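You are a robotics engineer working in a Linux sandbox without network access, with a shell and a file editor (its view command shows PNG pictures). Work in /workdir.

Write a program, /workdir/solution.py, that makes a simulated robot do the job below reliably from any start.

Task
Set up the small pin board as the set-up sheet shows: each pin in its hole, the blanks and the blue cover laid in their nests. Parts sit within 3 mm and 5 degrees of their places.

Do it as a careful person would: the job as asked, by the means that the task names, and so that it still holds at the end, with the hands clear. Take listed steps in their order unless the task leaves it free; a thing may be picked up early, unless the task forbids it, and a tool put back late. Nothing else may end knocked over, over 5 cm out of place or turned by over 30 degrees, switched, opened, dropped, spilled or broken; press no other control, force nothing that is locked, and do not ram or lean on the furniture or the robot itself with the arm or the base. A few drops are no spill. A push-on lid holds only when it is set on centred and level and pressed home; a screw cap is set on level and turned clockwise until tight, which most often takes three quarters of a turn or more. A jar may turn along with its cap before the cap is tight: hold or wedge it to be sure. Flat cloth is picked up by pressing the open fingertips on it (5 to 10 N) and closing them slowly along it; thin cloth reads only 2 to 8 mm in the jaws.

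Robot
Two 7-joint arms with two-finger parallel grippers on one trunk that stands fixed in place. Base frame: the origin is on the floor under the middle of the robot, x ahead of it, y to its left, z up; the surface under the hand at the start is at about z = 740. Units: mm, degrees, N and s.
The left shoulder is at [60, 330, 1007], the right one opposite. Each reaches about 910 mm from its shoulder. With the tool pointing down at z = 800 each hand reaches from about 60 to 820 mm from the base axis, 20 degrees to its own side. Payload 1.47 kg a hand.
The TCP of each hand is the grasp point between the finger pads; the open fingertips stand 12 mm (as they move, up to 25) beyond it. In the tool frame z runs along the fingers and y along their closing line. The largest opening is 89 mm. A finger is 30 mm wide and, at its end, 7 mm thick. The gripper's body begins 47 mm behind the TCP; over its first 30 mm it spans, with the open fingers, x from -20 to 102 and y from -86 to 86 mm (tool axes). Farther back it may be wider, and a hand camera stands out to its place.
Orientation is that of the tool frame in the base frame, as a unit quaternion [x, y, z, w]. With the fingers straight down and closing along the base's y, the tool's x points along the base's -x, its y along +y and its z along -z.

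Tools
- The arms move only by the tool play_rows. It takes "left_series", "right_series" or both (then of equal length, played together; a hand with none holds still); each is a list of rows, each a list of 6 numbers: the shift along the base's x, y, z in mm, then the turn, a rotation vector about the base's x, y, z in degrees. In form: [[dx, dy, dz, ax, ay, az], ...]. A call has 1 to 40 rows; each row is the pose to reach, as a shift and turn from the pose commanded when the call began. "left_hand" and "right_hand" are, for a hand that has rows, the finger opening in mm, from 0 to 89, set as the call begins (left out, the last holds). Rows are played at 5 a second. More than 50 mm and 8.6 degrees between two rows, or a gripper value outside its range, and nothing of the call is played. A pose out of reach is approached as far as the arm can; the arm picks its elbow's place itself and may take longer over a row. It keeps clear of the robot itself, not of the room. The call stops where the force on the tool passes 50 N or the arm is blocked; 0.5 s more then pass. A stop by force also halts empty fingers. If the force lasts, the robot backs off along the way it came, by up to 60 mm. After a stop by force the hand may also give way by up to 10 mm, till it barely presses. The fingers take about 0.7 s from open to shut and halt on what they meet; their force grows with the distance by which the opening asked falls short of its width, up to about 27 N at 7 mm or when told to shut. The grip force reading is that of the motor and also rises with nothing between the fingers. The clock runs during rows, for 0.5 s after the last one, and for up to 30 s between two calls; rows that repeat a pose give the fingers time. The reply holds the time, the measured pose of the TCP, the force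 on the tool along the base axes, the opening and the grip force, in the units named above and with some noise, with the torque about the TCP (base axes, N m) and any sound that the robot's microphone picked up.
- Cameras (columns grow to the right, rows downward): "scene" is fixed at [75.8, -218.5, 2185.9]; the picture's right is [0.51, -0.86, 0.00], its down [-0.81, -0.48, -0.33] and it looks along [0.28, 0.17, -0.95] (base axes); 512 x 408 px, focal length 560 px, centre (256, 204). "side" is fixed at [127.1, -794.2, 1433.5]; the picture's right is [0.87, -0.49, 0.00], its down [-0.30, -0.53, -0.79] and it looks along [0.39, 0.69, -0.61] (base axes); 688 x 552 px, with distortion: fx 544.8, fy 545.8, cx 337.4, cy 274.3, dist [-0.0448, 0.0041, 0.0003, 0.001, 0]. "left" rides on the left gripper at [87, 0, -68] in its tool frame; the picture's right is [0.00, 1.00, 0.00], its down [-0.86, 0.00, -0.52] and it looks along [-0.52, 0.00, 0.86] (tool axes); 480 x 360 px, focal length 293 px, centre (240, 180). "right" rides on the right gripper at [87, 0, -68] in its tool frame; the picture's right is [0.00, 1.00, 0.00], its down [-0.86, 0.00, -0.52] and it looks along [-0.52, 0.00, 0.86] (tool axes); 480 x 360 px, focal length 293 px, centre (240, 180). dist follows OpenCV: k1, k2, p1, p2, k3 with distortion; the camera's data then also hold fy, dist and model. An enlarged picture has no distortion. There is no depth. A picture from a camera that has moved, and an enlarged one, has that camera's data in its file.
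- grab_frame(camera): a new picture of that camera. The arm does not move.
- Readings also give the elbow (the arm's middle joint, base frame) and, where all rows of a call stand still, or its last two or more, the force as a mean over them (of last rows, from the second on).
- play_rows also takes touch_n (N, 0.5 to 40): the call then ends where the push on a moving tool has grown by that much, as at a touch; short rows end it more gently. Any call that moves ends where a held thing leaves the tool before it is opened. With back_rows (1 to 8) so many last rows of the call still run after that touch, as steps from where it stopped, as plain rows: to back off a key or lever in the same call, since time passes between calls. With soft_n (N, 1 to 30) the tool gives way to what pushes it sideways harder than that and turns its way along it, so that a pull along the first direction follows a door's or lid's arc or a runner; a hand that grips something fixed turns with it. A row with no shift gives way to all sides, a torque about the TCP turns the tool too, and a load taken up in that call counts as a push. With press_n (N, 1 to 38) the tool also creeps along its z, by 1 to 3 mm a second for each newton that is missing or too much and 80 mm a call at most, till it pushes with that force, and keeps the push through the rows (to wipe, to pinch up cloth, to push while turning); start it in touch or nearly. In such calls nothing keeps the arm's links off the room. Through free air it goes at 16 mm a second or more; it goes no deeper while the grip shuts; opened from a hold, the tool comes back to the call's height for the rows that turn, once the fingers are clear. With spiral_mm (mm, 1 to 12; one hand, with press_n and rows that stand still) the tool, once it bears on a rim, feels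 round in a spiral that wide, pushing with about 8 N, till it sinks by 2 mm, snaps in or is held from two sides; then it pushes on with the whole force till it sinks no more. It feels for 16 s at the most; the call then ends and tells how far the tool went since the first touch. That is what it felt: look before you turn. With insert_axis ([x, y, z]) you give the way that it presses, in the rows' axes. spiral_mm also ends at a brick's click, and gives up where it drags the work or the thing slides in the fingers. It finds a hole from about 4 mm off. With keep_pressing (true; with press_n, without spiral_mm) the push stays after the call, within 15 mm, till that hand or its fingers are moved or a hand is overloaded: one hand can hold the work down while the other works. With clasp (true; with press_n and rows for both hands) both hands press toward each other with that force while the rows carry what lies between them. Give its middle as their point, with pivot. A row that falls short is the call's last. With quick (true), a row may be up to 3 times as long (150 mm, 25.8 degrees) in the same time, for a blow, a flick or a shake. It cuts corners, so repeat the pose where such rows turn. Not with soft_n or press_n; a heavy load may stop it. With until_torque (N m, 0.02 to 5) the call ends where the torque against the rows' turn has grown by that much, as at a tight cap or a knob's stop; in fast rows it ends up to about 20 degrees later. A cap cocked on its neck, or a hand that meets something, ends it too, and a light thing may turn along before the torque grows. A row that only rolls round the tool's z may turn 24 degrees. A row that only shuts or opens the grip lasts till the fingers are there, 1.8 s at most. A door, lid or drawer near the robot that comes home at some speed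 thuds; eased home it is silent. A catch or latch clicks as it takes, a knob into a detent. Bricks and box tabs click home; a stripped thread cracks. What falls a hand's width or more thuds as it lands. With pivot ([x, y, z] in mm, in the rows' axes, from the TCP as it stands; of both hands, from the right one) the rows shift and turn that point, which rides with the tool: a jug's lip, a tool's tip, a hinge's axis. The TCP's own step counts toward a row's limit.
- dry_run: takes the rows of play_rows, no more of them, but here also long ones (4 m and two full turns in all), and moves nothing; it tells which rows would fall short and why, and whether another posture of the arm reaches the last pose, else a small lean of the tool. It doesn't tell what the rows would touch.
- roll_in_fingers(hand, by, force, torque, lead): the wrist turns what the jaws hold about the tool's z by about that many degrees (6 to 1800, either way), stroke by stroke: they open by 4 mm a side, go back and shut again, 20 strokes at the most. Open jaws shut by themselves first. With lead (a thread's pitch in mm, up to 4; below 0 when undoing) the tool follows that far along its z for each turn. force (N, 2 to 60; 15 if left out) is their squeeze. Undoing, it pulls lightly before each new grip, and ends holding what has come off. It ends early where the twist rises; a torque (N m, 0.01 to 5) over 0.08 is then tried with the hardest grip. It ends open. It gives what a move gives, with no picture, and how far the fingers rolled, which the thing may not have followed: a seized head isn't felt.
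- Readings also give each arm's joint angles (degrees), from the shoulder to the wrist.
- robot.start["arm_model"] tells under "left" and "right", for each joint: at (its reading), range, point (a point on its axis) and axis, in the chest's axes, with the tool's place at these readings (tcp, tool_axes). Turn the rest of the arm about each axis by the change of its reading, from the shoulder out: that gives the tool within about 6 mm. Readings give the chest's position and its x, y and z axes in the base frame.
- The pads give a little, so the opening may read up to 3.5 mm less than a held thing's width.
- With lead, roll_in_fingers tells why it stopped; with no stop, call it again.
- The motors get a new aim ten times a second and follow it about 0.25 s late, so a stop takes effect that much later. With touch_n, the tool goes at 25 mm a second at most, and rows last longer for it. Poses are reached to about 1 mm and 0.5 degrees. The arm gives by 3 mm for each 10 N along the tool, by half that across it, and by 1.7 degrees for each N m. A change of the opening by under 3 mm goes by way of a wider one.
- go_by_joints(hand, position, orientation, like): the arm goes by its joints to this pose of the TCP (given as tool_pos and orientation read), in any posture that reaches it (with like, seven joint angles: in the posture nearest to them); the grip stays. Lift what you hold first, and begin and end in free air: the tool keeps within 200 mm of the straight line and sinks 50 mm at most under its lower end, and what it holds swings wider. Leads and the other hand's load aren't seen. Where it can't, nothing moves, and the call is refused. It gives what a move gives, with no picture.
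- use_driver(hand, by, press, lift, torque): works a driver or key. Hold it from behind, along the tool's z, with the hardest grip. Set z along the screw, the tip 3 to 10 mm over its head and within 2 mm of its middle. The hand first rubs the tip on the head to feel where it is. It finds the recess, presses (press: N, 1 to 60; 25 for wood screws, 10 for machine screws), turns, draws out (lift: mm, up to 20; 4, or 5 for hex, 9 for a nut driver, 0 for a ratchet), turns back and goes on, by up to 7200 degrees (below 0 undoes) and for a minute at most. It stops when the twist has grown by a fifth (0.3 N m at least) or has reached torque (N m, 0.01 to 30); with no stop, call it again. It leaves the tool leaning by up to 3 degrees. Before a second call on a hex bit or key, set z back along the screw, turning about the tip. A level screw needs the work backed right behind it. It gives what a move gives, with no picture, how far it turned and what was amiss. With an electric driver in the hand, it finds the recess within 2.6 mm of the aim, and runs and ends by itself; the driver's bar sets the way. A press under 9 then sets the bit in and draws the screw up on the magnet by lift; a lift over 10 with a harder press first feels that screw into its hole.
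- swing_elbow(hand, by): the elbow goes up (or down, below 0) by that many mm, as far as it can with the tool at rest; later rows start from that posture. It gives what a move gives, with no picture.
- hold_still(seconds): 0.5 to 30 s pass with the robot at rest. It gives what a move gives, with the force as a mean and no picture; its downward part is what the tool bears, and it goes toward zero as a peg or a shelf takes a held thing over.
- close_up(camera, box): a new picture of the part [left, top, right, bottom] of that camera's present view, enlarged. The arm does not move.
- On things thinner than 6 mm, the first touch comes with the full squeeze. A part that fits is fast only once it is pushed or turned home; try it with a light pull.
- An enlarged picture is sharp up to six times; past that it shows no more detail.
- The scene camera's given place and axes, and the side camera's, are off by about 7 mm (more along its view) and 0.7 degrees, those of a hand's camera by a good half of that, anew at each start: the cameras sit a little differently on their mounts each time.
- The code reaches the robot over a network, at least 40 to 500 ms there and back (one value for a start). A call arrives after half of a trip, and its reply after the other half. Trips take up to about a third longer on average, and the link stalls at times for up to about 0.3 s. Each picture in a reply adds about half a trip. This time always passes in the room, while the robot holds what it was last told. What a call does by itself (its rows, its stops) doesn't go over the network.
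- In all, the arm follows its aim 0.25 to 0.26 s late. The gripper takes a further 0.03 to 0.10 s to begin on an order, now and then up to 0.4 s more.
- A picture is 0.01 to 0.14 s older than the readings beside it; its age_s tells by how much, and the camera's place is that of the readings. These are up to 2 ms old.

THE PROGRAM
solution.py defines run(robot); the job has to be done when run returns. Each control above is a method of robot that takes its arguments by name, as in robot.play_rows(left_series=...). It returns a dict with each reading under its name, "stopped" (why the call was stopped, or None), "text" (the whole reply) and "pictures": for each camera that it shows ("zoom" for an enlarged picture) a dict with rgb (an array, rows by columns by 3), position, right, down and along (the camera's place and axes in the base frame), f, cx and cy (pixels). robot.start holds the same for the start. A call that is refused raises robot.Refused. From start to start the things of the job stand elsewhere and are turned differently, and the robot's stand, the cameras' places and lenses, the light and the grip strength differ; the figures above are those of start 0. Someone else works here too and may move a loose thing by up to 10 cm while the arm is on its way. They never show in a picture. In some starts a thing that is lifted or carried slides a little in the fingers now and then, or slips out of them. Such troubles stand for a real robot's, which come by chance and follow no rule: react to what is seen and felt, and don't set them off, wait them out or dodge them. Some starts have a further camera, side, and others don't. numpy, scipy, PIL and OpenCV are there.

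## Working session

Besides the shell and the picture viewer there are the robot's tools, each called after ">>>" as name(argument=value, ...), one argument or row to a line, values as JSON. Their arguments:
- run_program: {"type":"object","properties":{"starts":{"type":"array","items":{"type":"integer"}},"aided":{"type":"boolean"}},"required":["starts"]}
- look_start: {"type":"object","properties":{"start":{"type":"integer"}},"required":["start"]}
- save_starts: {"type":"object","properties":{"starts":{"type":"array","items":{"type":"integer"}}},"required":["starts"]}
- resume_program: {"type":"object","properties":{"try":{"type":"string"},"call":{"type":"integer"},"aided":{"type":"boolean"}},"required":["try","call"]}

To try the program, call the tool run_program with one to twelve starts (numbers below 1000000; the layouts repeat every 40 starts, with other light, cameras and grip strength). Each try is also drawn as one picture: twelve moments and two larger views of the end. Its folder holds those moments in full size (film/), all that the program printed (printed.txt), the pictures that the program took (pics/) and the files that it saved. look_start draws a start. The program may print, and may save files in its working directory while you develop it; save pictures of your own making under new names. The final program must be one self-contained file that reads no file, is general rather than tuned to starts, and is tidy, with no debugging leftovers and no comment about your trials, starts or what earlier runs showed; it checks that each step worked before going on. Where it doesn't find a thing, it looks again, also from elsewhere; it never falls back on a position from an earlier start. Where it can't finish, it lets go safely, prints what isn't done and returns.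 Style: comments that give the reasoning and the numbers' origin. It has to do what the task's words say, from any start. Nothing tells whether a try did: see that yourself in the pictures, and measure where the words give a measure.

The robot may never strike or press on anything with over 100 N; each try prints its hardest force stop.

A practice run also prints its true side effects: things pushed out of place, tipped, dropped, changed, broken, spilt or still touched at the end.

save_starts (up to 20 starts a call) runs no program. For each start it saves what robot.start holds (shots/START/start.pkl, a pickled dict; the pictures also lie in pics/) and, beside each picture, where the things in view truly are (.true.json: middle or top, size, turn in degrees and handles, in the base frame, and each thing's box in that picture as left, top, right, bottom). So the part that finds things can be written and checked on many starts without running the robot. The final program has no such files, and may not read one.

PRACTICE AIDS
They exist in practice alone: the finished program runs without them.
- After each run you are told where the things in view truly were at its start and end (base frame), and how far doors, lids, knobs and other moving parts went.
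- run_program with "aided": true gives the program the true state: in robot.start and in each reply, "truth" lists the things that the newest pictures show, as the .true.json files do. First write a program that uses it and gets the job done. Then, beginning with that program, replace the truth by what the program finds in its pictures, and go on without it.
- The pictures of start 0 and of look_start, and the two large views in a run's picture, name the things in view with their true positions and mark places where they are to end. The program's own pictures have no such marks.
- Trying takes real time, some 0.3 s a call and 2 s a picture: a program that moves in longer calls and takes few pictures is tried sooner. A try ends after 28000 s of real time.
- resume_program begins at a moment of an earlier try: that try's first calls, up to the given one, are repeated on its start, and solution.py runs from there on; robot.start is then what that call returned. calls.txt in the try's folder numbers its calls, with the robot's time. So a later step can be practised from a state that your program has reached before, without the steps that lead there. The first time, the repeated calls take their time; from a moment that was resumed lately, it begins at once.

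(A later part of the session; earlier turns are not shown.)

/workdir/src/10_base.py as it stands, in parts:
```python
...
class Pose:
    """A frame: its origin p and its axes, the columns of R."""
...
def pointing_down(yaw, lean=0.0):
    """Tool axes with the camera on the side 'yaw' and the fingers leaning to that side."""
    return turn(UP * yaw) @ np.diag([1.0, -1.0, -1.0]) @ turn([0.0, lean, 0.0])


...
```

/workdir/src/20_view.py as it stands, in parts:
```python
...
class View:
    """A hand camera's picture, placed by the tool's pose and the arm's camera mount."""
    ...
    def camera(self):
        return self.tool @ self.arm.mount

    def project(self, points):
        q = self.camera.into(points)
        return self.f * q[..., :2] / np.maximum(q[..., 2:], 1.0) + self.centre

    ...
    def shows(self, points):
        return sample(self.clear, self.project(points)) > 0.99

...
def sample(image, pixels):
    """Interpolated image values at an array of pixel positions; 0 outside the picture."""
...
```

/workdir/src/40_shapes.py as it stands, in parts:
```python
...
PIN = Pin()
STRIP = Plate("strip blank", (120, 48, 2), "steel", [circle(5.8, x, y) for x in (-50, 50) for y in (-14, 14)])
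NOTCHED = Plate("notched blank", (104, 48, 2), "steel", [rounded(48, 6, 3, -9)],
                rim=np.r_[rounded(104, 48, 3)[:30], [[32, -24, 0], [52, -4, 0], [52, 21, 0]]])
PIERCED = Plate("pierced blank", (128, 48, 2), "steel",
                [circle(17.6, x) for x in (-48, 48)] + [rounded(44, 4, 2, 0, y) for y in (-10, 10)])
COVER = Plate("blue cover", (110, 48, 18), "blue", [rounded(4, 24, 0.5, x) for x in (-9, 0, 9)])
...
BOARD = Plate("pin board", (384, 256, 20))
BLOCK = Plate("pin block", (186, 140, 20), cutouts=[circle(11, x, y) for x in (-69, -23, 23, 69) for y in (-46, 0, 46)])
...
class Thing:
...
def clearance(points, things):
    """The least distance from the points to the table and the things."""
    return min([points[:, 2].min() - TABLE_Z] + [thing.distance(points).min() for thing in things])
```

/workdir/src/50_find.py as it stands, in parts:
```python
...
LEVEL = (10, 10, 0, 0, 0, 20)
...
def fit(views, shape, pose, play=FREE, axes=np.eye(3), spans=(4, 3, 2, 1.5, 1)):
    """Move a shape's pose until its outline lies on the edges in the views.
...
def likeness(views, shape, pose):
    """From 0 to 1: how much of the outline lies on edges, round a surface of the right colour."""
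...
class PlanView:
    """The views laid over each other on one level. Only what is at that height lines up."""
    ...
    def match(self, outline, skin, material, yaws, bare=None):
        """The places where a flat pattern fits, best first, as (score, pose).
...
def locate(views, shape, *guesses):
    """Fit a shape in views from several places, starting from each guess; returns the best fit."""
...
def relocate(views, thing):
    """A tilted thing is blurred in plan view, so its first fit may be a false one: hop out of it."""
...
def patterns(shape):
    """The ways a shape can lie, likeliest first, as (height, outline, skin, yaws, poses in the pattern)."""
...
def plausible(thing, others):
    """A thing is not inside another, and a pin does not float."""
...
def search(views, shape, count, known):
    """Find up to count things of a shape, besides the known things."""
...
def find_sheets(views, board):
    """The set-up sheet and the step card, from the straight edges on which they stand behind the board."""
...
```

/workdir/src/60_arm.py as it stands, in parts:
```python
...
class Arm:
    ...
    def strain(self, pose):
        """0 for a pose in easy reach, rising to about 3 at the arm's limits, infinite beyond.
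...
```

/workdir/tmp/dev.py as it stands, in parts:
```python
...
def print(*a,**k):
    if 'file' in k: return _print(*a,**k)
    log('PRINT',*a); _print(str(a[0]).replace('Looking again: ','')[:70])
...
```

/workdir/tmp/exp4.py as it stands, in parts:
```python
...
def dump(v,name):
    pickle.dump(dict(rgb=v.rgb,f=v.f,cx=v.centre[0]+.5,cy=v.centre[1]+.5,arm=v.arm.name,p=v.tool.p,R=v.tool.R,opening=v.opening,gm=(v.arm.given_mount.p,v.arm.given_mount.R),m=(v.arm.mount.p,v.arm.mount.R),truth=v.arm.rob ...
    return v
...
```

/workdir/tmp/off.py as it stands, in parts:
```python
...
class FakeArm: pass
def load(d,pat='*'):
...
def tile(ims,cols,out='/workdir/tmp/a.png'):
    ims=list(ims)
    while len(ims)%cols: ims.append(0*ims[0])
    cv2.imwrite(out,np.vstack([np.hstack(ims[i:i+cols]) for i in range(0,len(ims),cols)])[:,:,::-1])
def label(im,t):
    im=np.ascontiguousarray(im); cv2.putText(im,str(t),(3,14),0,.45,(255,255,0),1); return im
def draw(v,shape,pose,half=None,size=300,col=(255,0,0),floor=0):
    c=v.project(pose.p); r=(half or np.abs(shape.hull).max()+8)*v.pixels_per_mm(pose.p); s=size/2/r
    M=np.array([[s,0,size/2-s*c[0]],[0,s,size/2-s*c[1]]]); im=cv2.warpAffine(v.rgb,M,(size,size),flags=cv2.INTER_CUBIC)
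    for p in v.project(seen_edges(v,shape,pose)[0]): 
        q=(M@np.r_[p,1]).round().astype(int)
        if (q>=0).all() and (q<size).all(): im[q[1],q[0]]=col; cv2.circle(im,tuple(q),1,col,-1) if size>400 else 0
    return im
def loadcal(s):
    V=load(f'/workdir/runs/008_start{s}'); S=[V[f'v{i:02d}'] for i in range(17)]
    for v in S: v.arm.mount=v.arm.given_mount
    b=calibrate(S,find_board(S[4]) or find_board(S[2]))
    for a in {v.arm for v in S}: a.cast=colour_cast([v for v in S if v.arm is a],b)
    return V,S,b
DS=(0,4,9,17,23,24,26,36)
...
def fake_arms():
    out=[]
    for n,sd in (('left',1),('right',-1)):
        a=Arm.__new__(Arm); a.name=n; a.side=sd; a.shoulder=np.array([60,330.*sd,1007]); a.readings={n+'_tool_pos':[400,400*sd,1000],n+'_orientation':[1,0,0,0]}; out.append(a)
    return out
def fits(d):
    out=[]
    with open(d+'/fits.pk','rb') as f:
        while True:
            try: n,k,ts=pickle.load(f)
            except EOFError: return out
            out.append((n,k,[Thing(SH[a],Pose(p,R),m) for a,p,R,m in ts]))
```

```bash
cd /workdir && awk '$1>=446 && $1<=540' runs/009_start2/log.txt | cut -c1-230
```

```text
446    . r 3 {'right_hand': 80.0} [ 462.4 -180.6  869.1] op 79.8 F [ 0.1 -0.5  0.3] J [ -1.   1.  22. 133.   0.  47.  20.] el 1298 
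446  inspect v 49 pin [ 461.  -182.   777.5] tilt 0 yaw 0 m 0.55 moved [-0.2 -0.1  0. ] err [-0.  -0.  -0.5] tilt 0/0
446 MOVE pin [368.6  32.2 771.5] tilt 0 yaw -0 m 0.73 -> pin in J2 right cost 0.0 op 34.0 tilts 0 0 camz 0.0
449    . r 9 {'right_hand': 80.0} [366.9  32.8 862.8] op 79.8 F [ 0.1 -0.1 -0.3] J [ 17.  11.  34. 124.  -8.  47.  56.] el 1287 
449  inspect v 50 pin [368.3  32.2 771.5] tilt 0 yaw -0 m 0.76 moved [-0.2 -0.   0. ] err [0.3 0.2 0.5] tilt 0/0
450    . r 2 {'right_hand': 34.0} [368.6  31.3 844.6] op 34.0 F [0.  0.2 0.4] J [ 18.  13.  33. 125. -10.  44.  57.] el 1285 
452    . r 3 {'touch_n': 6} [369.   32.4 825.8] op 34.0 F [ 0.1 -1.  -0.5] J [ 18.  15.  32. 126. -12.  42.  59.] el 1280 
453    . r 3 {'touch_n': 6} [369.3  31.9 803.3] op 34.0 F [-0.1  0.8 -0.4] J [ 19.  18.  30. 126. -15.  39.  60.] el 1272 
454    . r 2 {} [367.6  32.8 802.9] op 34.0 F [ 0.  -0.2  0. ] J [ 19.  18.  30. 126. -15.  38.  60.] el 1272 
456    . r 2 {} [368.9  32.3 802.6] op 34.0 F [0.3 0.4 0.2] J [ 19.  18.  30. 126. -15.  38.  60.] el 1271 
457    . r 3 {'right_hand': 0.0} [368.8  32.3 802.6] op 15.6 F [ 0.1 -0.4 -1.3] J [ 19.  18.  30. 126. -15.  38.  60.] el 1271 
459    . r 7 {} [368.4  31.3 891.7] op 15.6 F [ 1.  -0.4  0.3] J [ 17.   7.  34. 123.  -5.  51.  53.] el 1293 
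463    . r 16 {} [ 462.5 -277.4  890.3] op 15.6 F [ 0.9  0.2 -0.7] J [ -3.  -6.  10. 137.   2.  49.   6.] el 1304 
465    . r 3 {'touch_n': 6} [ 460.9 -278.   866.8] op 15.6 F [-0.2  0.1 -0.8] J [ -3.  -4.  11. 139.   1.  44.   7.] el 1304 
466    . r 3 {'touch_n': 6} [ 460.3 -277.8  846. ] op 15.6 F [-0.3  0.1 -0.4] J [ -3.  -2.  11. 141.   0.  41.   7.] el 1300 
466  held v 51 m 0.57 slid [-1.   0.   0.2] [-0.2  0.2  0. ] err [-0.7  0.1 -0.7] tilt 0/1
468    . r 2 {} [ 462.1 -277.1  827.1] op 15.6 F [ 0.5  0.6 -0.8] J [ -3.   2.  11. 141.  -0.  38.   8.] el 1298 
469    . r 2 {} [ 462.6 -278.5  829.2] op 15.6 F [-0.3  0.9 -0.4] J [ -3.   1.  10. 141.  -0.  38.   8.] el 1300 
470    . r 2 {} [ 461.7 -278.3  828.3] op 15.6 F [-0.8  0.1 -0.7] J [ -3.   1.  10. 141.   0.  38.   7.] el 1300 
471    . r 2 {} [ 462.1 -277.1  827.9] op 15.6 F [0.8 0.1 0. ] J [ -3.   2.  11. 141.  -0.  38.   7.] el 1299 
472    . r 2 {} [ 462.6 -278.6  827.7] op 15.6 F [0.5 0.3 0.4] J [ -3.   2.  10. 141.  -0.  38.   8.] el 1299 
474    . r 8 {'press_n': 8} [ 462.2 -278.2  808.9] op 15.6 F [-3.5  0.4  9. ] J [ -3.   4.  10. 141.  -1.  35.   8.] el 1295 
477    . r 3 {'right_hand': 26.0} [ 462.  -278.2  809. ] op 25.1 F [-0.1  0.1  0. ] J [ -3.   4.  10. 142.  -1.  35.   8.] el 1295 
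478    . r 4 {} [ 461.1 -279.   839.7] op 25.1 F [ 0.1  0.9 -0.1] J [ -3.  -0.  10. 141.   1.  40.   6.] el 1300 
479    . r 2 {} [ 462.8 -278.2  869.1] op 25.1 F [ 0.5  0.1 -0.1] J [ -3.  -4.  10. 138.   0.  46.   7.] el 1305 
481    . r 3 {'right_hand': 80.0} [ 462.9 -278.2  869. ] op 79.7 F [-0.6  0.1  0.6] J [ -3.  -4.  10. 138.   0.  46.   7.] el 1305 
481  inspect v 52 pin [ 461.1 -278.6  777.5] tilt 0 yaw 0 m 0.54 moved [ 0.  -0.7  0. ] err [ 0.1 -0.6 -0.5] tilt 0/0
481 MOVE strip blank [ 512.2 -434.6  762. ] tilt 0 yaw 104 m 0.90 -> strip blank right cost 2.6 op 66 tilts 0 0 camz 0.0
486    . r 13 {'right_hand': 80.0} [ 511.5 -435.2  844.5] op 79.7 F [-0.3  0.6 -0.3] J [-12.   9.  -1. 128.   0.  43.  63.] el 1289 
486  inspect v 53 strip blank [ 512.2 -435.2  762. ] tilt 0 yaw 104 m 0.98 moved [-0.  -0.7  0. ] err [ 0.2 -0.2  1. ] tilt 0/0
487    . r 2 {'right_hand': 66.0} [ 512.1 -433.6  844.6] op 65.5 F [0.2 1.3 0.5] J [-12.   9.  -1. 128.   0.  43.  63.] el 1289 
488    . r 2 {} [ 512.7 -435.1  844.6] op 65.5 F [ 0.6  0.2 -1.1] J [-12.   9.  -1. 128.   0.  43.  63.] el 1287 
490    . r 3 {'touch_n': 6} [ 512.7 -435.8  820.8] op 65.5 F [ 0.  -0.2  0.7] J [-12.  12.  -1. 128.  -0.  40.  64.] el 1282 
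491    . r 3 {'touch_n': 6} [ 512.3 -435.6  799.7] op 65.5 F [ 0.4  0.6 -0.3] J [-12.  14.  -1. 130.   1.  36.  63.] el 1279 
493    . r 3 {'touch_n': 6} [ 512.1 -435.2  775.8] op 65.5 F [ 0.8  0.4 -0.8] J [-12.  18.  -1. 130.   1.  32.  62.] el 1268 
494    . r 3 {'right_hand': 0.0} [ 512.2 -435.2  776.2] op 47.2 F [ 0.5 -0.2  0.1] J [-12.  18.  -1. 130.   1.  32.  62.] el 1270 
496    . r 6 {} [ 511.9 -435.5  845.3] op 47.2 F [-1.1  0.  -1.2] J [-12.   9.  -2. 128.   1.  44.  63.] el 1286 
504    . r 38 {} [579.2 -95.8 848.5] op 47.2 F [-0.7 -0.2 -0.5] J [  0.  29.  28. 102. -16.  53. -39.] el 1241 
506    . r 6 {} [587.1 -59.6 847.8] op 47.2 F [-0.7 -0.7 -0.5] J [  3.  34.  30.  95. -20.  56. -51.] el 1223 
506  held v 54 m 0.78 slid [-0.6  0.1 -1. ] [-0.3  0.   0.2] err [ 0.2 -0.1  0.7] tilt 0/1
508    . r 2 {} [586.7 -58.6 830.1] op 47.2 F [ 0.3 -0.5  0.1] J [  3.  36.  29.  96. -20.  54. -50.] el 1218 
509    . r 2 {} [586.8 -58.7 830.1] op 47.2 F [0.5 0.7 0.2] J [  3.  36.  29.  96. -20.  54. -50.] el 1218 
510    . r 2 {} [587.2 -60.2 829.6] op 47.2 F [0.1 0.5 0.1] J [  3.  36.  29.  95. -21.  55. -50.] el 1218 
511    . r 2 {} [586.3 -59.8 830.9] op 47.2 F [-0.3 -0.6 -0.5] J [  3.  36.  29.  95. -20.  55. -50.] el 1218 
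512    . r 2 {} [586.1 -59.8 829.5] op 47.2 F [0.3 0.2 0. ] J [  3.  36.  29.  96. -20.  54. -50.] el 1219 
516    . r 19 {'press_n': 4} [586.3 -59.6 795.1] op 47.2 F [ 0.6 -0.1 -0.4] J [  4.  39.  28.  97. -22.  50. -49.] el 1209 
518    . r 5 {} [585.8 -60.2 843.8] op 47.2 F [-1.1  0.8 -0.9] J [  3.  34.  30.  95. -19.  56. -51.] el 1223 
526    . r 38 {} [ 519.7 -399.9  845.2] op 47.2 F [ 0.2 -0.8 -0.2] J [ -9.   9.   0. 127.  -0.  44.  52.] el 1287 
528    . r 6 {} [ 512.6 -433.8  844.8] op 47.2 F [-0.3  0.6  0.1] J [-10.   9.  -3. 128.   1.  42.  62.] el 1288 
530    . r 2 {'touch_n': 6} [ 512.2 -435.6  831.4] op 47.2 F [-0.5  0.  -0.2] J [-10.  10.  -3. 128.   1.  41.  63.] el 1286 
531    . r 3 {'touch_n': 6} [ 511.4 -434.9  810.3] op 47.2 F [-0.9  0.3  0.7] J [-10.  13.  -3. 129.   1.  38.  63.] el 1277 
533    . r 3 {'touch_n': 6} [ 513.6 -435.   789.4] op 47.2 F [ 0.4  0.1 -1. ] J [-11.  16.  -2. 130.   2.  34.  61.] el 1274 
534    . r 2 {} [ 511.6 -435.3  787.5] op 47.2 F [ 0.4  1.1 -0.9] J [-10.  16.  -3. 130.   1.  34.  62.] el 1272 
536    . r 6 {'press_n': 2} [ 512.3 -435.4  782.5] op 47.2 F [ 0.3 -0.3 -0.9] J [-10.  17.  -3. 130.   1.  33.  62.] el 1271 
536 FAIL in transfer the strip blank did not go home
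536 FAIL in advance the strip blank did not go home
536 PRINT Looking again: the strip blank did not go home
537    . r 3 {'right_hand': 57.2} [ 512.2 -435.4  782.6] op 57.1 F [ 0.3 -0.2  0.4] J [-10.  17.  -3. 130.   1.  33.  62.] el 1271 
539    . r 7 {} [ 511.6 -435.6  845. ] op 57.1 F [-0.2  0.1 -0.4] J [-10.   9.  -3. 128.   1.  43.  63.] el 1288 
```

```bash
cd /workdir && for s in 0 4 26; do echo == $s; grep -E 'PRINT|STOCK|END|^[0-9]+   [-+] ' runs/009_start$s/log.txt | tail -n +19 | cut -c1-150 | head -40; done
```

```text
== 0
726 PRINT Looking again: the strip blank did not go home
772 STOCK v 56 67 17 9 real 811
772   + strip blank [ 542.2 -387.2  762. ] tilt 0 yaw 107 m 0.95 err [-0.8 -0.2  1. ] tilt 0/0
772   + pin [501.2 136.  768. ] tilt 90 yaw -1 m 0.53 err [-37.8  26.  -10. ] tilt 90/0
772   - pin [571.   14.1 777.5] tilt 0 yaw -0 m 0.88
826 PRINT Looking again: the pin is not where it was
875 STOCK v 69 80 17 9 real 938
875   + pin [571.3  14.3 777.5] tilt 0 yaw 0 m 0.70 err [ 0.3  0.3 -0.5] tilt 0/0
940 PRINT Looking again: the strip blank did not go home
990 STOCK v 83 94 17 9 real 1080
990   + strip blank [ 541.5 -386.8  762. ] tilt 0 yaw 107 m 0.91 err [-0.5  0.2  1. ] tilt 0/0
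1060 PRINT Looking again: the strip blank did not go home
1108 STOCK v 97 108 17 9 real 1216
1108   + strip blank [ 543.7 -386.2  762. ] tilt 0 yaw 106 m 0.91 err [-0.3 -0.2  1. ] tilt 0/0
1108   + pin [356.4   3.5 767.8] tilt 85 yaw -90 m 0.53 err [-86.6 -10.5 -10.2] tilt 85/0
1108   - pin [571.3  14.3 777.5] tilt 0 yaw 0 m 0.70
1140 PRINT Looking again: the pin is not where it was
1192 STOCK v 111 122 17 9 real 1290
1192   + pin [571.4  14.2 777.5] tilt 0 yaw -0 m 0.73 err [ 0.4  0.2 -0.5] tilt 0/0
1224 PRINT Looking again: stopped in row 18 (right hand): the held thing left the tool; the commanded pose is now the measured one
1272 STOCK v 124 135 17 9 real 1363
1272   + strip blank [ 533.2 -232.8  762. ] tilt 0 yaw 163 m 0.81 err [ 0.2  0.2 -1. ] tilt 0/2
1342 PRINT Looking again: the strip blank did not go home
1391 STOCK v 138 149 17 9 real 1528
1391   + strip blank [ 533.4 -231.4  762. ] tilt 0 yaw 163 m 0.82 err [-0.6  0.6 -1. ] tilt 0/2
1391   + pin [356.4  26.1 768. ] tilt 90 yaw 90 m 0.53 err [-86.6  12.1 -10. ] tilt 90/0
1391   - pin [571.4  14.2 777.5] tilt 0 yaw -0 m 0.73
1433 PRINT Looking again: the fingers missed the pin
1486 STOCK v 151 162 17 9 real 1624
1486   + pin [571.4  14.4 777.5] tilt 0 yaw -0 m 0.71 err [ 0.4  0.4 -0.5] tilt 0/0
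1486   - pin [354.2  23.3 768. ] tilt 90 yaw 90 m 0.44
1550 PRINT Looking again: the strip blank did not go home
1600 STOCK v 165 176 17 9 real 1750
1600   + strip blank [ 534.6 -231.7  762. ] tilt 0 yaw 163 m 0.79 err [-0.4  0.3 -1. ] tilt 0/2
1654 PRINT Looking again: stopped in row 12 (right hand): the held thing left the tool; the commanded pose is now the measured one
1703 STOCK v 179 190 17 9 real 1887
1703   + strip blank [439.5 -25.6 762. ] tilt 0 yaw 12 m 0.74 err [ 0.5 -0.6  1. ] tilt 0/0
1703   + pin [589.7 261.5 748. ] tilt 90 yaw -89 m 0.47 err [ 50.7 151.5 -30. ] tilt 90/0
1703   - pin [571.4  14.4 777.5] tilt 0 yaw -0 m 0.71
1703 PRINT Looking again: no way found to place the pin in D7
== 4
411 PRINT Looking again: the pin is not where it was
449 STOCK v 45 56 17 9 real 446
449   + pin [426.4 315.4 771.5] tilt 0 yaw 0 m 0.68 err [-0.6  0.4  0.5] tilt 0/0
449   + pin [405.9   9.  777.5] tilt 0 yaw 0 m 0.55 err [-55.1  -1.   -0.5] tilt 0/0
449   - pin [589.4   9.8 777.5] tilt 0 yaw -0 m 0.81
493 PRINT Looking again: on the way down, stopped in row 3 (left hand): the force on the tool changed by as much as was asked; the commanded pose now 
534 STOCK v 58 69 17 9 real 538
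534   + pin [363.2 347.4 771.5] tilt 0 yaw -0 m 0.65 err [1.2 0.4 0.5] tilt 0/0
534   + pin [589.   10.  777.5] tilt 0 yaw 0 m 0.64 err [ 0.  -0.  -0.5] tilt 0/0
534   - pin [405.9   9.  777.5] tilt 0 yaw 0 m 0.55
627 PRINT Looking again: the pin is not where it was
668 STOCK v 76 87 17 9 real 684
668   + pin [ 461.3 -181.6  777.5] tilt 0 yaw 0 m 0.62 err [ 0.3  0.4 -0.5] tilt 0/0
762 PRINT Looking again: the strip blank did not go home
804 STOCK v 93 104 17 9 real 832
804   + strip blank [ 521.3 -448.1  762. ] tilt 0 yaw 71 m 0.96 err [ 0.3 -0.1  1. ] tilt 0/0
804   + pin [405.9 -10.1 768.2] tilt 73 yaw 89 m 0.60 err [-55.1 -20.1  -9.8] tilt 73/0
804   - pin [589.   10.  777.5] tilt 0 yaw 0 m 0.64
828 PRINT Looking again: the pin is not where it was
869 STOCK v 107 118 17 9 real 895
869   + pin [589.4  10.  777.5] tilt 0 yaw 0 m 0.56 err [ 0.4 -0.  -0.5] tilt 0/0
916 PRINT Looking again: the strip blank did not go home
956 STOCK v 121 132 17 9 real 1001
956   + strip blank [ 521.3 -448.1  762. ] tilt 0 yaw 71 m 0.94 err [0.3 0.9 1. ] tilt 0/0
985 PRINT Looking again: stopped in row 11 (right hand): the held thing left the tool; the commanded pose is now the measured one
1025 STOCK v 134 145 17 9 real 1094
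1025   + strip blank [ 582.5 -275.   762. ] tilt 0 yaw 70 m 0.78 err [ 0.5 -0.   1. ] tilt 0/0
1025   + pin [587.5 205.6 791.7] tilt 9 yaw -138 m 0.57 err [ -1.5 195.6  13.7] tilt 9/0
1025   - pin [589.4  10.  777.5] tilt 0 yaw 0 m 0.56
1046 PRINT Looking again: the pin is not where it was
1087 STOCK v 148 159 17 9 real 1151
1087   + pin [589.   10.2 777.5] tilt 0 yaw 0 m 0.56 err [-0.   0.2 -0.5] tilt 0/0
1134 PRINT Looking again: the strip blank did not go home
1175 STOCK v 162 173 17 9 real 1243
1175   + strip blank [ 370.4 -397.8  762. ] tilt 0 yaw 71 m 0.96 err [0.4 0.2 1. ] tilt 0/0
1229 PRINT Looking again: the strip blank did not go home
1269 STOCK v 176 187 17 9 real 1348
1269   + strip blank [ 370.8 -397.8  762. ] tilt 0 yaw 71 m 0.95 err [-0.2  0.2  1. ] tilt 0/0
1269   + pin [405.8 -50.4 765.6] tilt 87 yaw -90 m 0.64 err [-55.2 -60.4 -12.4] tilt 87/0
1269   - pin [589.   10.2 777.5] tilt 0 yaw 0 m 0.56
== 26
834 PRINT Looking again: the strip blank did not go home
870 STOCK v 69 80 17 9 real 1104
870   + strip blank [ 448.7 -548.8  762. ] tilt 0 yaw 77 m 0.95 err [-0.3  0.2  1. ] tilt 0/0
934 PRINT Looking again: the strip blank did not go home
972 STOCK v 83 94 17 9 real 1209
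972   + strip blank [ 448. -548.  762.] tilt 0 yaw 76 m 0.80 err [-0.  1.  1.] tilt 0/0
1035 PRINT Looking again: the strip blank did not go home
1072 STOCK v 97 108 17 9 real 1310
1072   + strip blank [ 448.1 -548.5  762. ] tilt 0 yaw 76 m 0.95 err [0.1 0.5 1. ] tilt 0/0
1133 PRINT Looking again: the strip blank did not go home
1168 STOCK v 111 122 17 9 real 1410
1168   + strip blank [ 446.9 -548.5  762. ] tilt 0 yaw 75 m 0.95 err [-0.1 -0.5  1. ] tilt 0/0
1227 PRINT Looking again: the strip blank did not go home
1265 STOCK v 125 136 17 9 real 1541
1265   + strip blank [ 447.3 -547.4  762. ] tilt 0 yaw 74 m 0.75 err [0.3 0.6 1. ] tilt 0/0
1325 PRINT Looking again: the strip blank did not go home
1362 STOCK v 139 150 17 9 real 1656
1362   + strip blank [ 446.  -548.2  762. ] tilt 0 yaw 74 m 0.88 err [ 0.  -0.2  1. ] tilt 0/0
1427 PRINT Looking again: the strip blank did not go home
1462 STOCK v 153 164 17 9 real 1769
1462   + strip blank [ 446.  -548.2  762. ] tilt 0 yaw 73 m 0.94 err [-0.   0.8  1. ] tilt 0/0
1527 PRINT Looking again: the strip blank did not go home
1567 STOCK v 167 178 17 9 real 1897
1567   + strip blank [ 446.1 -547.9  762. ] tilt 0 yaw 73 m 0.77 err [0.1 1.1 1. ] tilt 0/0
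1635 PRINT Looking again: the strip blank did not go home
1672 STOCK v 181 192 17 9 real 2008
1672   + strip blank [ 447.1 -548.3  762. ] tilt 0 yaw 74 m 0.90 err [0.1 0.7 1. ] tilt 0/0
1736 PRINT Looking again: the strip blank did not go home
1771 STOCK v 195 206 17 9 real 2112
1771   + strip blank [ 446.  -547.9  762. ] tilt 0 yaw 74 m 0.92 err [0.  0.1 1. ] tilt 0/0
1830 PRINT Looking again: the strip blank did not go home
1870 STOCK v 209 220 17 9 real 2217
1870   + strip blank [ 446.2 -547.1  762. ] tilt 0 yaw 74 m 0.77 err [0.2 0.9 1. ] tilt 0/0
1936 PRINT Looking again: the strip blank did not go home
1974 STOCK v 223 234 17 9 real 2325
1974   + strip blank [ 447.5 -548.   762. ] tilt 0 yaw 74 m 0.89 err [0.5 1.  1. ] tilt 0/0
2035 PRINT Looking again: the strip blank did not go home
2071 STOCK v 237 248 17 9 real 2422
2071   + strip blank [ 446.5 -548.3  762. ] tilt 0 yaw 73 m 0.96 err [ 0.5 -0.3  1. ] tilt 0/0
2134 PRINT Looking again: the strip blank did not go home
```

```bash
cd /workdir && cat > tmp/t6.py <<'E'
exec(open('/workdir/tmp/off.py').read())
V=load('/workdir/runs/009_start2'); L=list(V.values())
def mosaic(views):
    xs,ys=np.meshgrid(np.arange(1000,50,-2.5),np.arange(850,-900,-2.5),indexing='ij'); P=np.stack([xs,ys,0*xs+745],-1)
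    acc=np.zeros(P.shape); w=np.zeros(xs.shape); n=np.zeros(xs.shape)
    for v in views:
        c=v.camera.p; r=np.hypot(xs-c[0],ys-c[1])/(c[2]-745); m=v.shows(P)&(r<1.2)
        ww=m*np.exp(-4*r); acc+=sample(v.rgb,v.project(P))*ww[...,None]; w+=ww
        Q=P+[0,0,58]; n+=v.shows(Q)&m&(np.hypot(xs-c[0],ys-c[1])/(c[2]-803)<1.2)
    return (acc/np.maximum(w,1e-9)[...,None]).astype(np.uint8), cv2.applyColorMap((np.minimum(n,5)*50).astype(np.uint8),cv2.COLORMAP_VIRIDIS)[...,::-1]
tile([*mosaic(L[:19]),*mosaic(L[68:80])],2)
E
python3 tmp/t6.py
```

```text
(no output)
```

View /workdir/tmp/a.png

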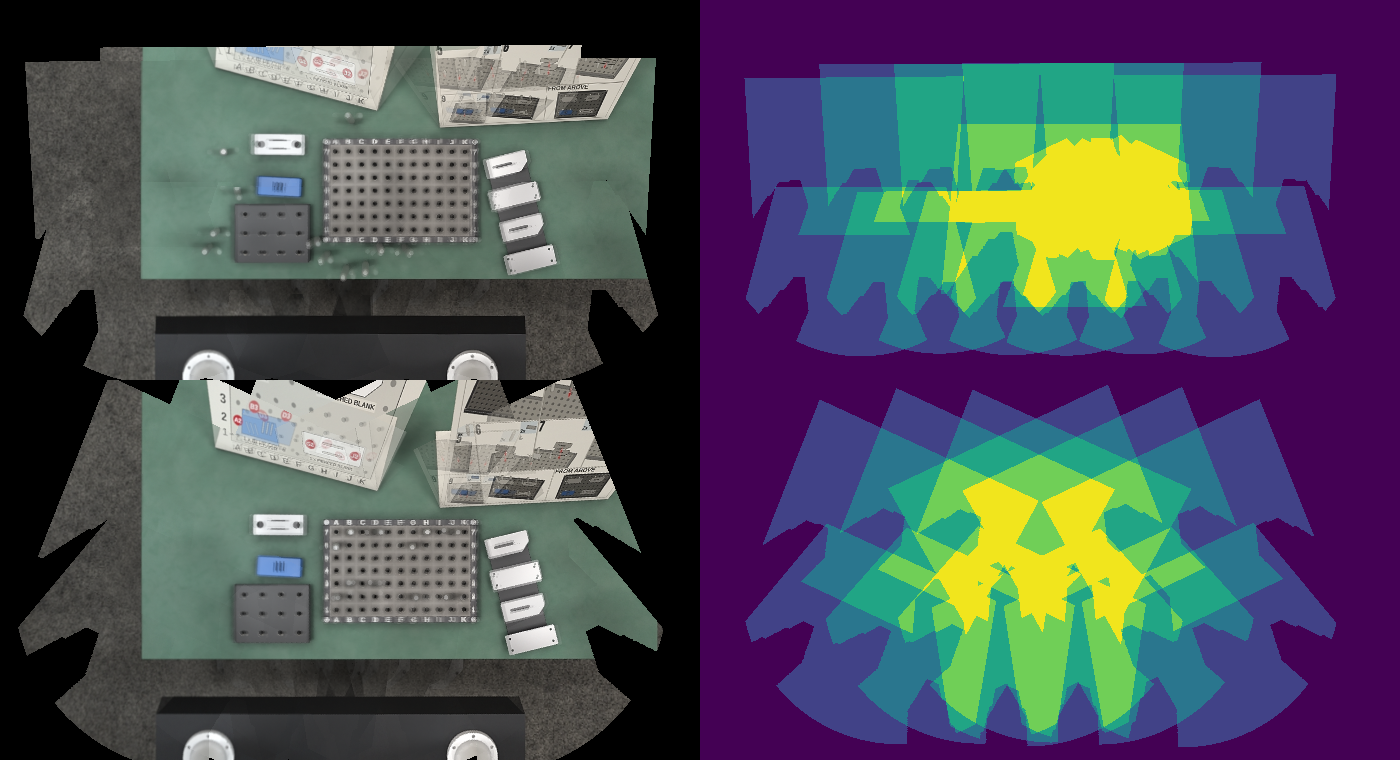

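```bash
cd /workdir && cat > tmp/t6.py <<'E'
exec(open('/workdir/tmp/off.py').read())
V=load('/workdir/runs/009_start2','v001'); v0=V['v001']
A=fake_arms()
def cover(ST,var):
    xs,ys=np.meshgrid(np.arange(900,100,-3.),np.arange(750,-800,-3.),indexing='ij'); P=np.stack([xs,ys,0*xs+745],-1); n=np.zeros(xs.shape); st=[]
    for a in A:
        for x,y,yaw,lean in ST:
            pose=Pose(np.array([x+var[0],y*a.side+var[1],var[2]]),pointing_down(yaw*a.side+var[3],lean))
            f=FakeArm(); f.pose=pose; f.opening=89; f.mount=v0.arm.mount
            v=View(dict(rgb=v0.rgb,f=v0.f,cx=240,cy=180),f); c=v.camera.p; st.append(a.strain(pose))
            n+=v.shows(P)&v.shows(P+[0,0,58])&(np.hypot(xs-c[0],ys-c[1])/(c[2]-803)<1.2)
    R=(xs>200)&(xs<790)&(ys>-620)&(ys<560)
    print(var,[round((n[R]>=k).mean(),3) for k in (1,2,3,4)],np.round(st[:len(ST)],1),round(max(st),1))
    im=cv2.applyColorMap((np.minimum(n,5)*50).astype(np.uint8),cv2.COLORMAP_VIRIDIS)[...,::-1].copy(); im[~R]//=2
    return im
ims=[]
for ST in ([(540,480,0,33),(570,340,0,33),(570,200,0,33),(570,60,0,33),(350,20,-70,25),(350,180,-70,15),(350,340,70,15),(350,480,70,25)],
           [(540,480,0,33),(570,340,0,33),(570,200,0,33),(570,60,0,33),(340,60,-80,25),(340,210,-80,25),(340,360,-80,25),(340,510,-70,20)],):
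    for var in ((0,0,1020,0),(-30,50,1050,15),(25,-50,1000,-15)): ims.append(cover(ST,var))
tile(ims,3)
E
python3 tmp/t6.py
```

```text
(0, 0, 1020, 0) [np.float64(1.0), np.float64(0.949), np.float64(0.752), np.float64(0.454)] [0.  0.  0.  0.  0.  0.  0.1 0. ] 0.1
(-30, 50, 1050, 15) [np.float64(0.995), np.float64(0.938), np.float64(0.808), np.float64(0.559)] [0.  0.  0.  0.  0.  0.  0.2 0. ] 0.2
(25, -50, 1000, -15) [np.float64(0.996), np.float64(0.908), np.float64(0.654), np.float64(0.329)] [0. 0. 0. 0. 0. 0. 0. 0.] 0.2
(0, 0, 1020, 0) [np.float64(1.0), np.float64(0.966), np.float64(0.72), np.float64(0.377)] [0.  0.  0.  0.  0.  0.1 0.6 0.9] 0.9
(-30, 50, 1050, 15) [np.float64(0.994), np.float64(0.946), np.float64(0.801), np.float64(0.501)] [0.  0.  0.  0.  0.  0.  0.6 0.7] 1.2
(25, -50, 1000, -15) [np.float64(0.995), np.float64(0.92), np.float64(0.648), np.float64(0.275)] [0.  0.  0.  0.  0.  0.1 0.7 1. ] 1.0
```

View /workdir/tmp/a.png

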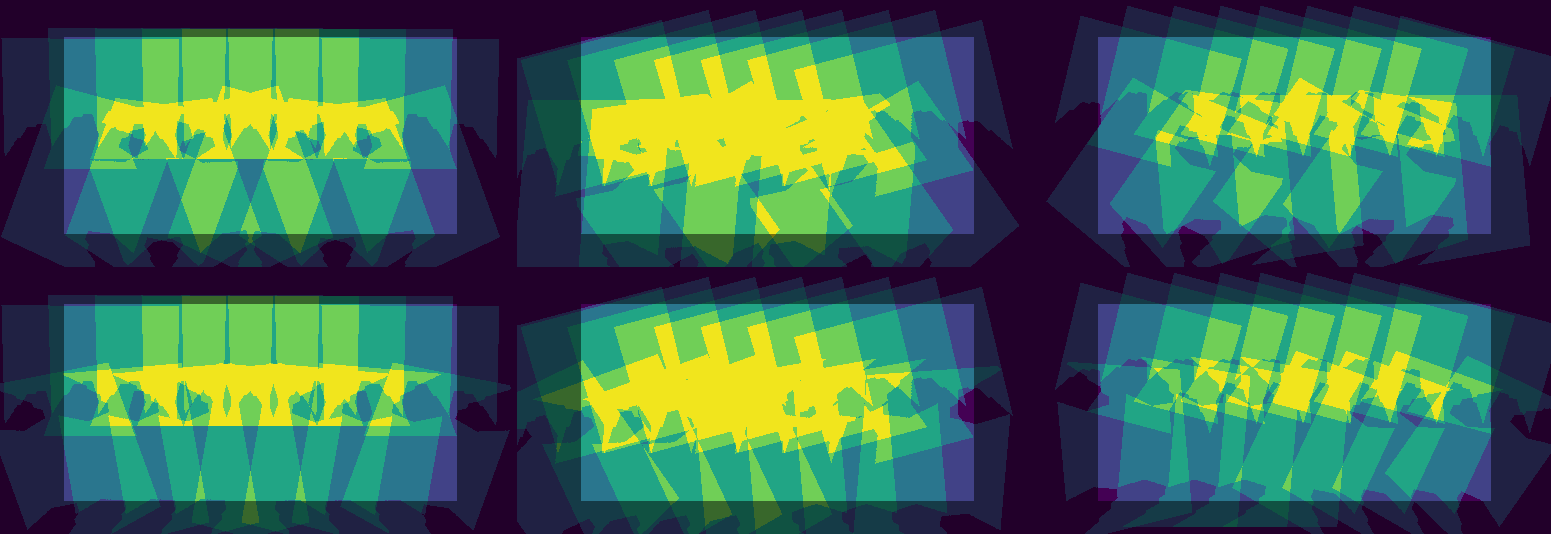

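```bash
cd /workdir && python3 - <<'E'
import re
s=open('tmp/t6.py').read()
s=s.replace('f.opening=89','f.opening=0')
s=s[:s.index('for ST in')]+'''for ST in ([(550,y,0,33) for y in (520,370,220,70)]+[(380,y,0,10) for y in (70,220,370,520)],
           [(550,y,0,33) for y in (520,370,220,70)]+[(340,y,0,10) for y in (70,220,370,520)],):
    for var in ((0,0,1030,0),(-20,50,1060,20),(20,-50,1010,-20)): ims.append(cover(ST,var))
tile(ims,3)
'''
open('tmp/t6.py','w').write(s)
E
python3 tmp/t6.py
```

```text
(0, 0, 1030, 0) [np.float64(1.0), np.float64(0.976), np.float64(0.803), np.float64(0.437)] [0. 0. 0. 0. 0. 0. 0. 0.] 0.0
(-20, 50, 1060, 20) [np.float64(1.0), np.float64(0.976), np.float64(0.829), np.float64(0.59)] [0. 0. 0. 0. 0. 0. 0. 0.] 0.0
(20, -50, 1010, -20) [np.float64(0.996), np.float64(0.932), np.float64(0.675), np.float64(0.356)] [0. 0. 0. 0. 0. 0. 0. 0.] 0.0
(0, 0, 1030, 0) [np.float64(1.0), np.float64(0.974), np.float64(0.777), np.float64(0.392)] [0. 0. 0. 0. 0. 0. 0. 0.] 0.0
(-20, 50, 1060, 20) [np.float64(1.0), np.float64(0.979), np.float64(0.821), np.float64(0.562)] [0. 0. 0. 0. 0. 0. 0. 0.] 0.0
(20, -50, 1010, -20) [np.float64(1.0), np.float64(0.949), np.float64(0.675), np.float64(0.286)] [0. 0. 0. 0. 0. 0. 0. 0.] 0.0
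```

View /workdir/tmp/a.png

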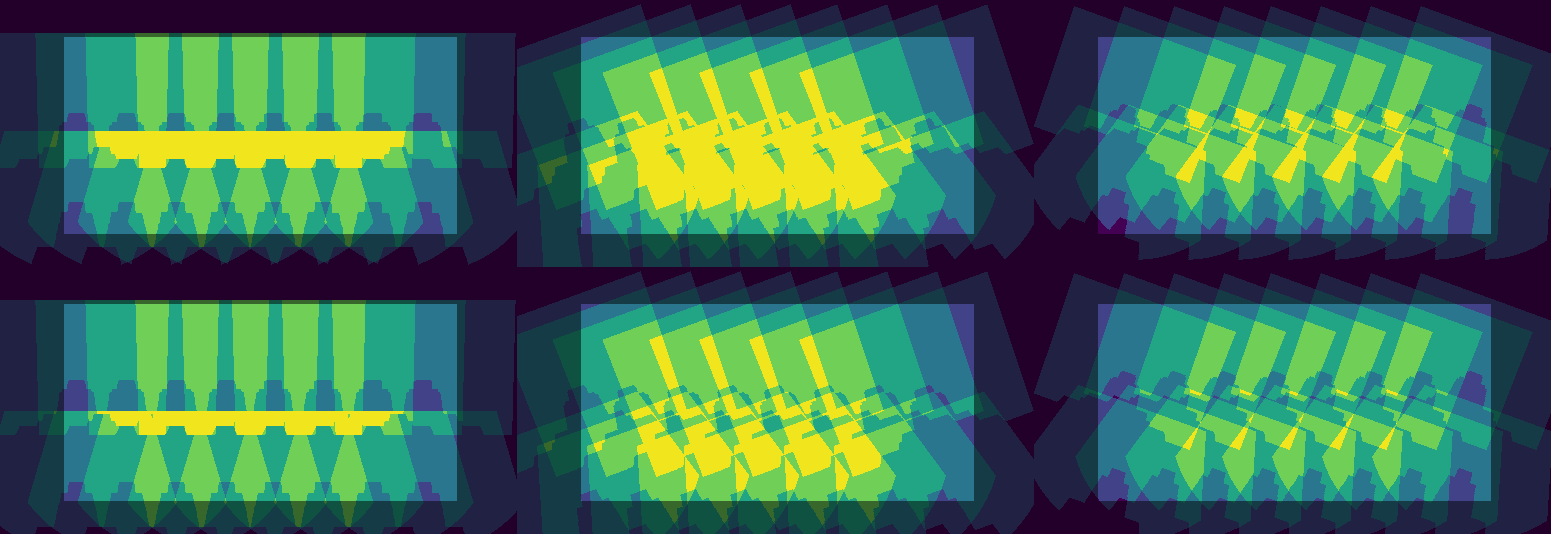

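```bash
cd /workdir && cat > tmp/t7.py <<'E'
exec(open('/workdir/tmp/off.py').read())
C=[]
for s in (0,2,4,26):
    d=f'/workdir/runs/009_start{s}'; V=load(d,'v0[0-9][0-9]'); F=fits(d)
    for i,(n,k,ts) in enumerate(F):
        if k=='expect' and ts[0].shape is PIN and n<97:
            v=V[f'v{n+1:03d}']; t=ts[0]
            nxt=F[i+1]
            if nxt[1] in('held','inspect'): t=nxt[2][0]; kind=nxt[1]
            else: t=Thing(PIN,fit([v],PIN,t.pose,LEVEL)); kind='fail'
            C.append((likeness([v],PIN,t.pose),s,n+1,kind,v,t))
C.sort(key=lambda c:c[0])
tile([label(draw(v,PIN,t.pose,size=220),f'{m:.2f} s{s} v{n} {k}') for m,s,n,k,v,t in C[:18]],6)
E
python3 tmp/t7.py
```

```text
(no output)
```

View /workdir/tmp/a.png

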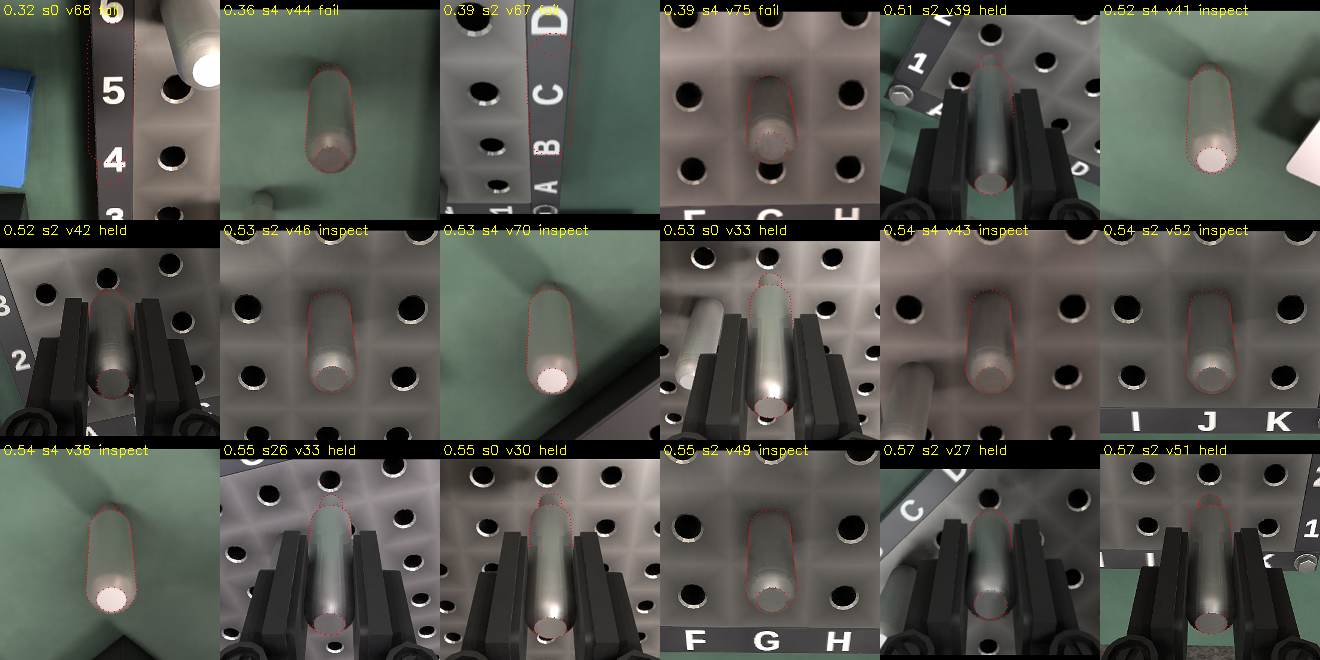

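```bash
cd /workdir && cat > tmp/t8.py <<'E'
# collect pin sightings (true and false) from surveys
import os; os.environ['OMP_NUM_THREADS']='1'
exec(open('/workdir/tmp/off.py').read()); cv2.setNumThreads(1)
from multiprocessing import Pool
def getviews(job):
    run,s,a,b=job
    if run=='008':
        V,S,board=loadcal(s); return S,board
    d=f'/workdir/runs/{run}_start{s}'; V=load(d,'v[01][0-9][0-9]'); return [V[f'v{i:03d}'] for i in range(a,b+1)],fits(d)[0][2][0].pose
def one(job):
    views,board=getviews(job)
    truth={tuple(t['centre']) for v in views for t in v.truth if 'pin' in t['name']}; T=np.array(list(truth))
    known=[Thing(BOARD,board),*find_sheets(views,board)]
    for sh,c in ((BLOCK,1),(PIERCED,1),(STRIP,2),(NOTCHED,2),(COVER,1)): known+=search(views,sh,c,known)
    out=[]; found=[]
    for k,(z,outline,skin,yaws,poses) in enumerate(patterns(PIN)):
        places=((sc,p) for sc,p in PlanView(views,z).match(outline,skin,PIN.material,yaws) if clearance(p.p[None],known+found)>6.5)
        new=[]
        for sc,p in islice(places,11-len(found)+7):
            t=locate(views,PIN,*[p@q for q in poses])
            if len(poses)>2 and t.merit>.4: t=relocate(views,t)
            e=np.linalg.norm(T-t.pose.p,axis=1).min()
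            if plausible(t,known+found+new):
                out.append((job,k,sc,t.pose.p,t.pose.R,t.merit,e))
                if e<3: new.append(t)
        found+=new
    print(job,len(found),len(out),flush=True)
    return out
if __name__=='__main__':
    jobs=[('008',s,0,0) for s in DS]+[('009',0,56,67),('009',0,69,80),('009',0,83,94),('009',2,55,66),('009',2,69,80),('009',2,1,19),('009',4,45,56),('009',4,93,104),('009',4,107,118),('009',4,134,145),('009',26,69,80),('009',26,83,94)]
    with Pool(2) as p: R=sum(p.map(one,jobs,1),[])
    pickle.dump(R,open('/workdir/tmp/sight.pk','wb'))
E
time python3 tmp/t8.py
```

```text
('008', 4, 0, 0) 11 28
('008', 0, 0, 0) 11 25
('008', 9, 0, 0) 11 33
('008', 17, 0, 0) 11 23
('008', 23, 0, 0) 11 26
('008', 24, 0, 0) 11 26
('008', 26, 0, 0) 11 32
('008', 36, 0, 0) 11 24
('009', 0, 56, 67) 5 34
('009', 0, 69, 80) 11 31
('009', 0, 83, 94) 10 26
('009', 2, 55, 66) 8 37
('009', 2, 69, 80) 11 35
('009', 2, 1, 19) 11 24
('009', 4, 45, 56) 8 32
('009', 4, 93, 104) 8 38
('009', 4, 107, 118) 11 30
('009', 4, 134, 145) 7 32
('009', 26, 69, 80) 9 32
('009', 26, 83, 94) 11 36
real	7m47.837s
user	15m18.601s
sys	0m1.479s
```

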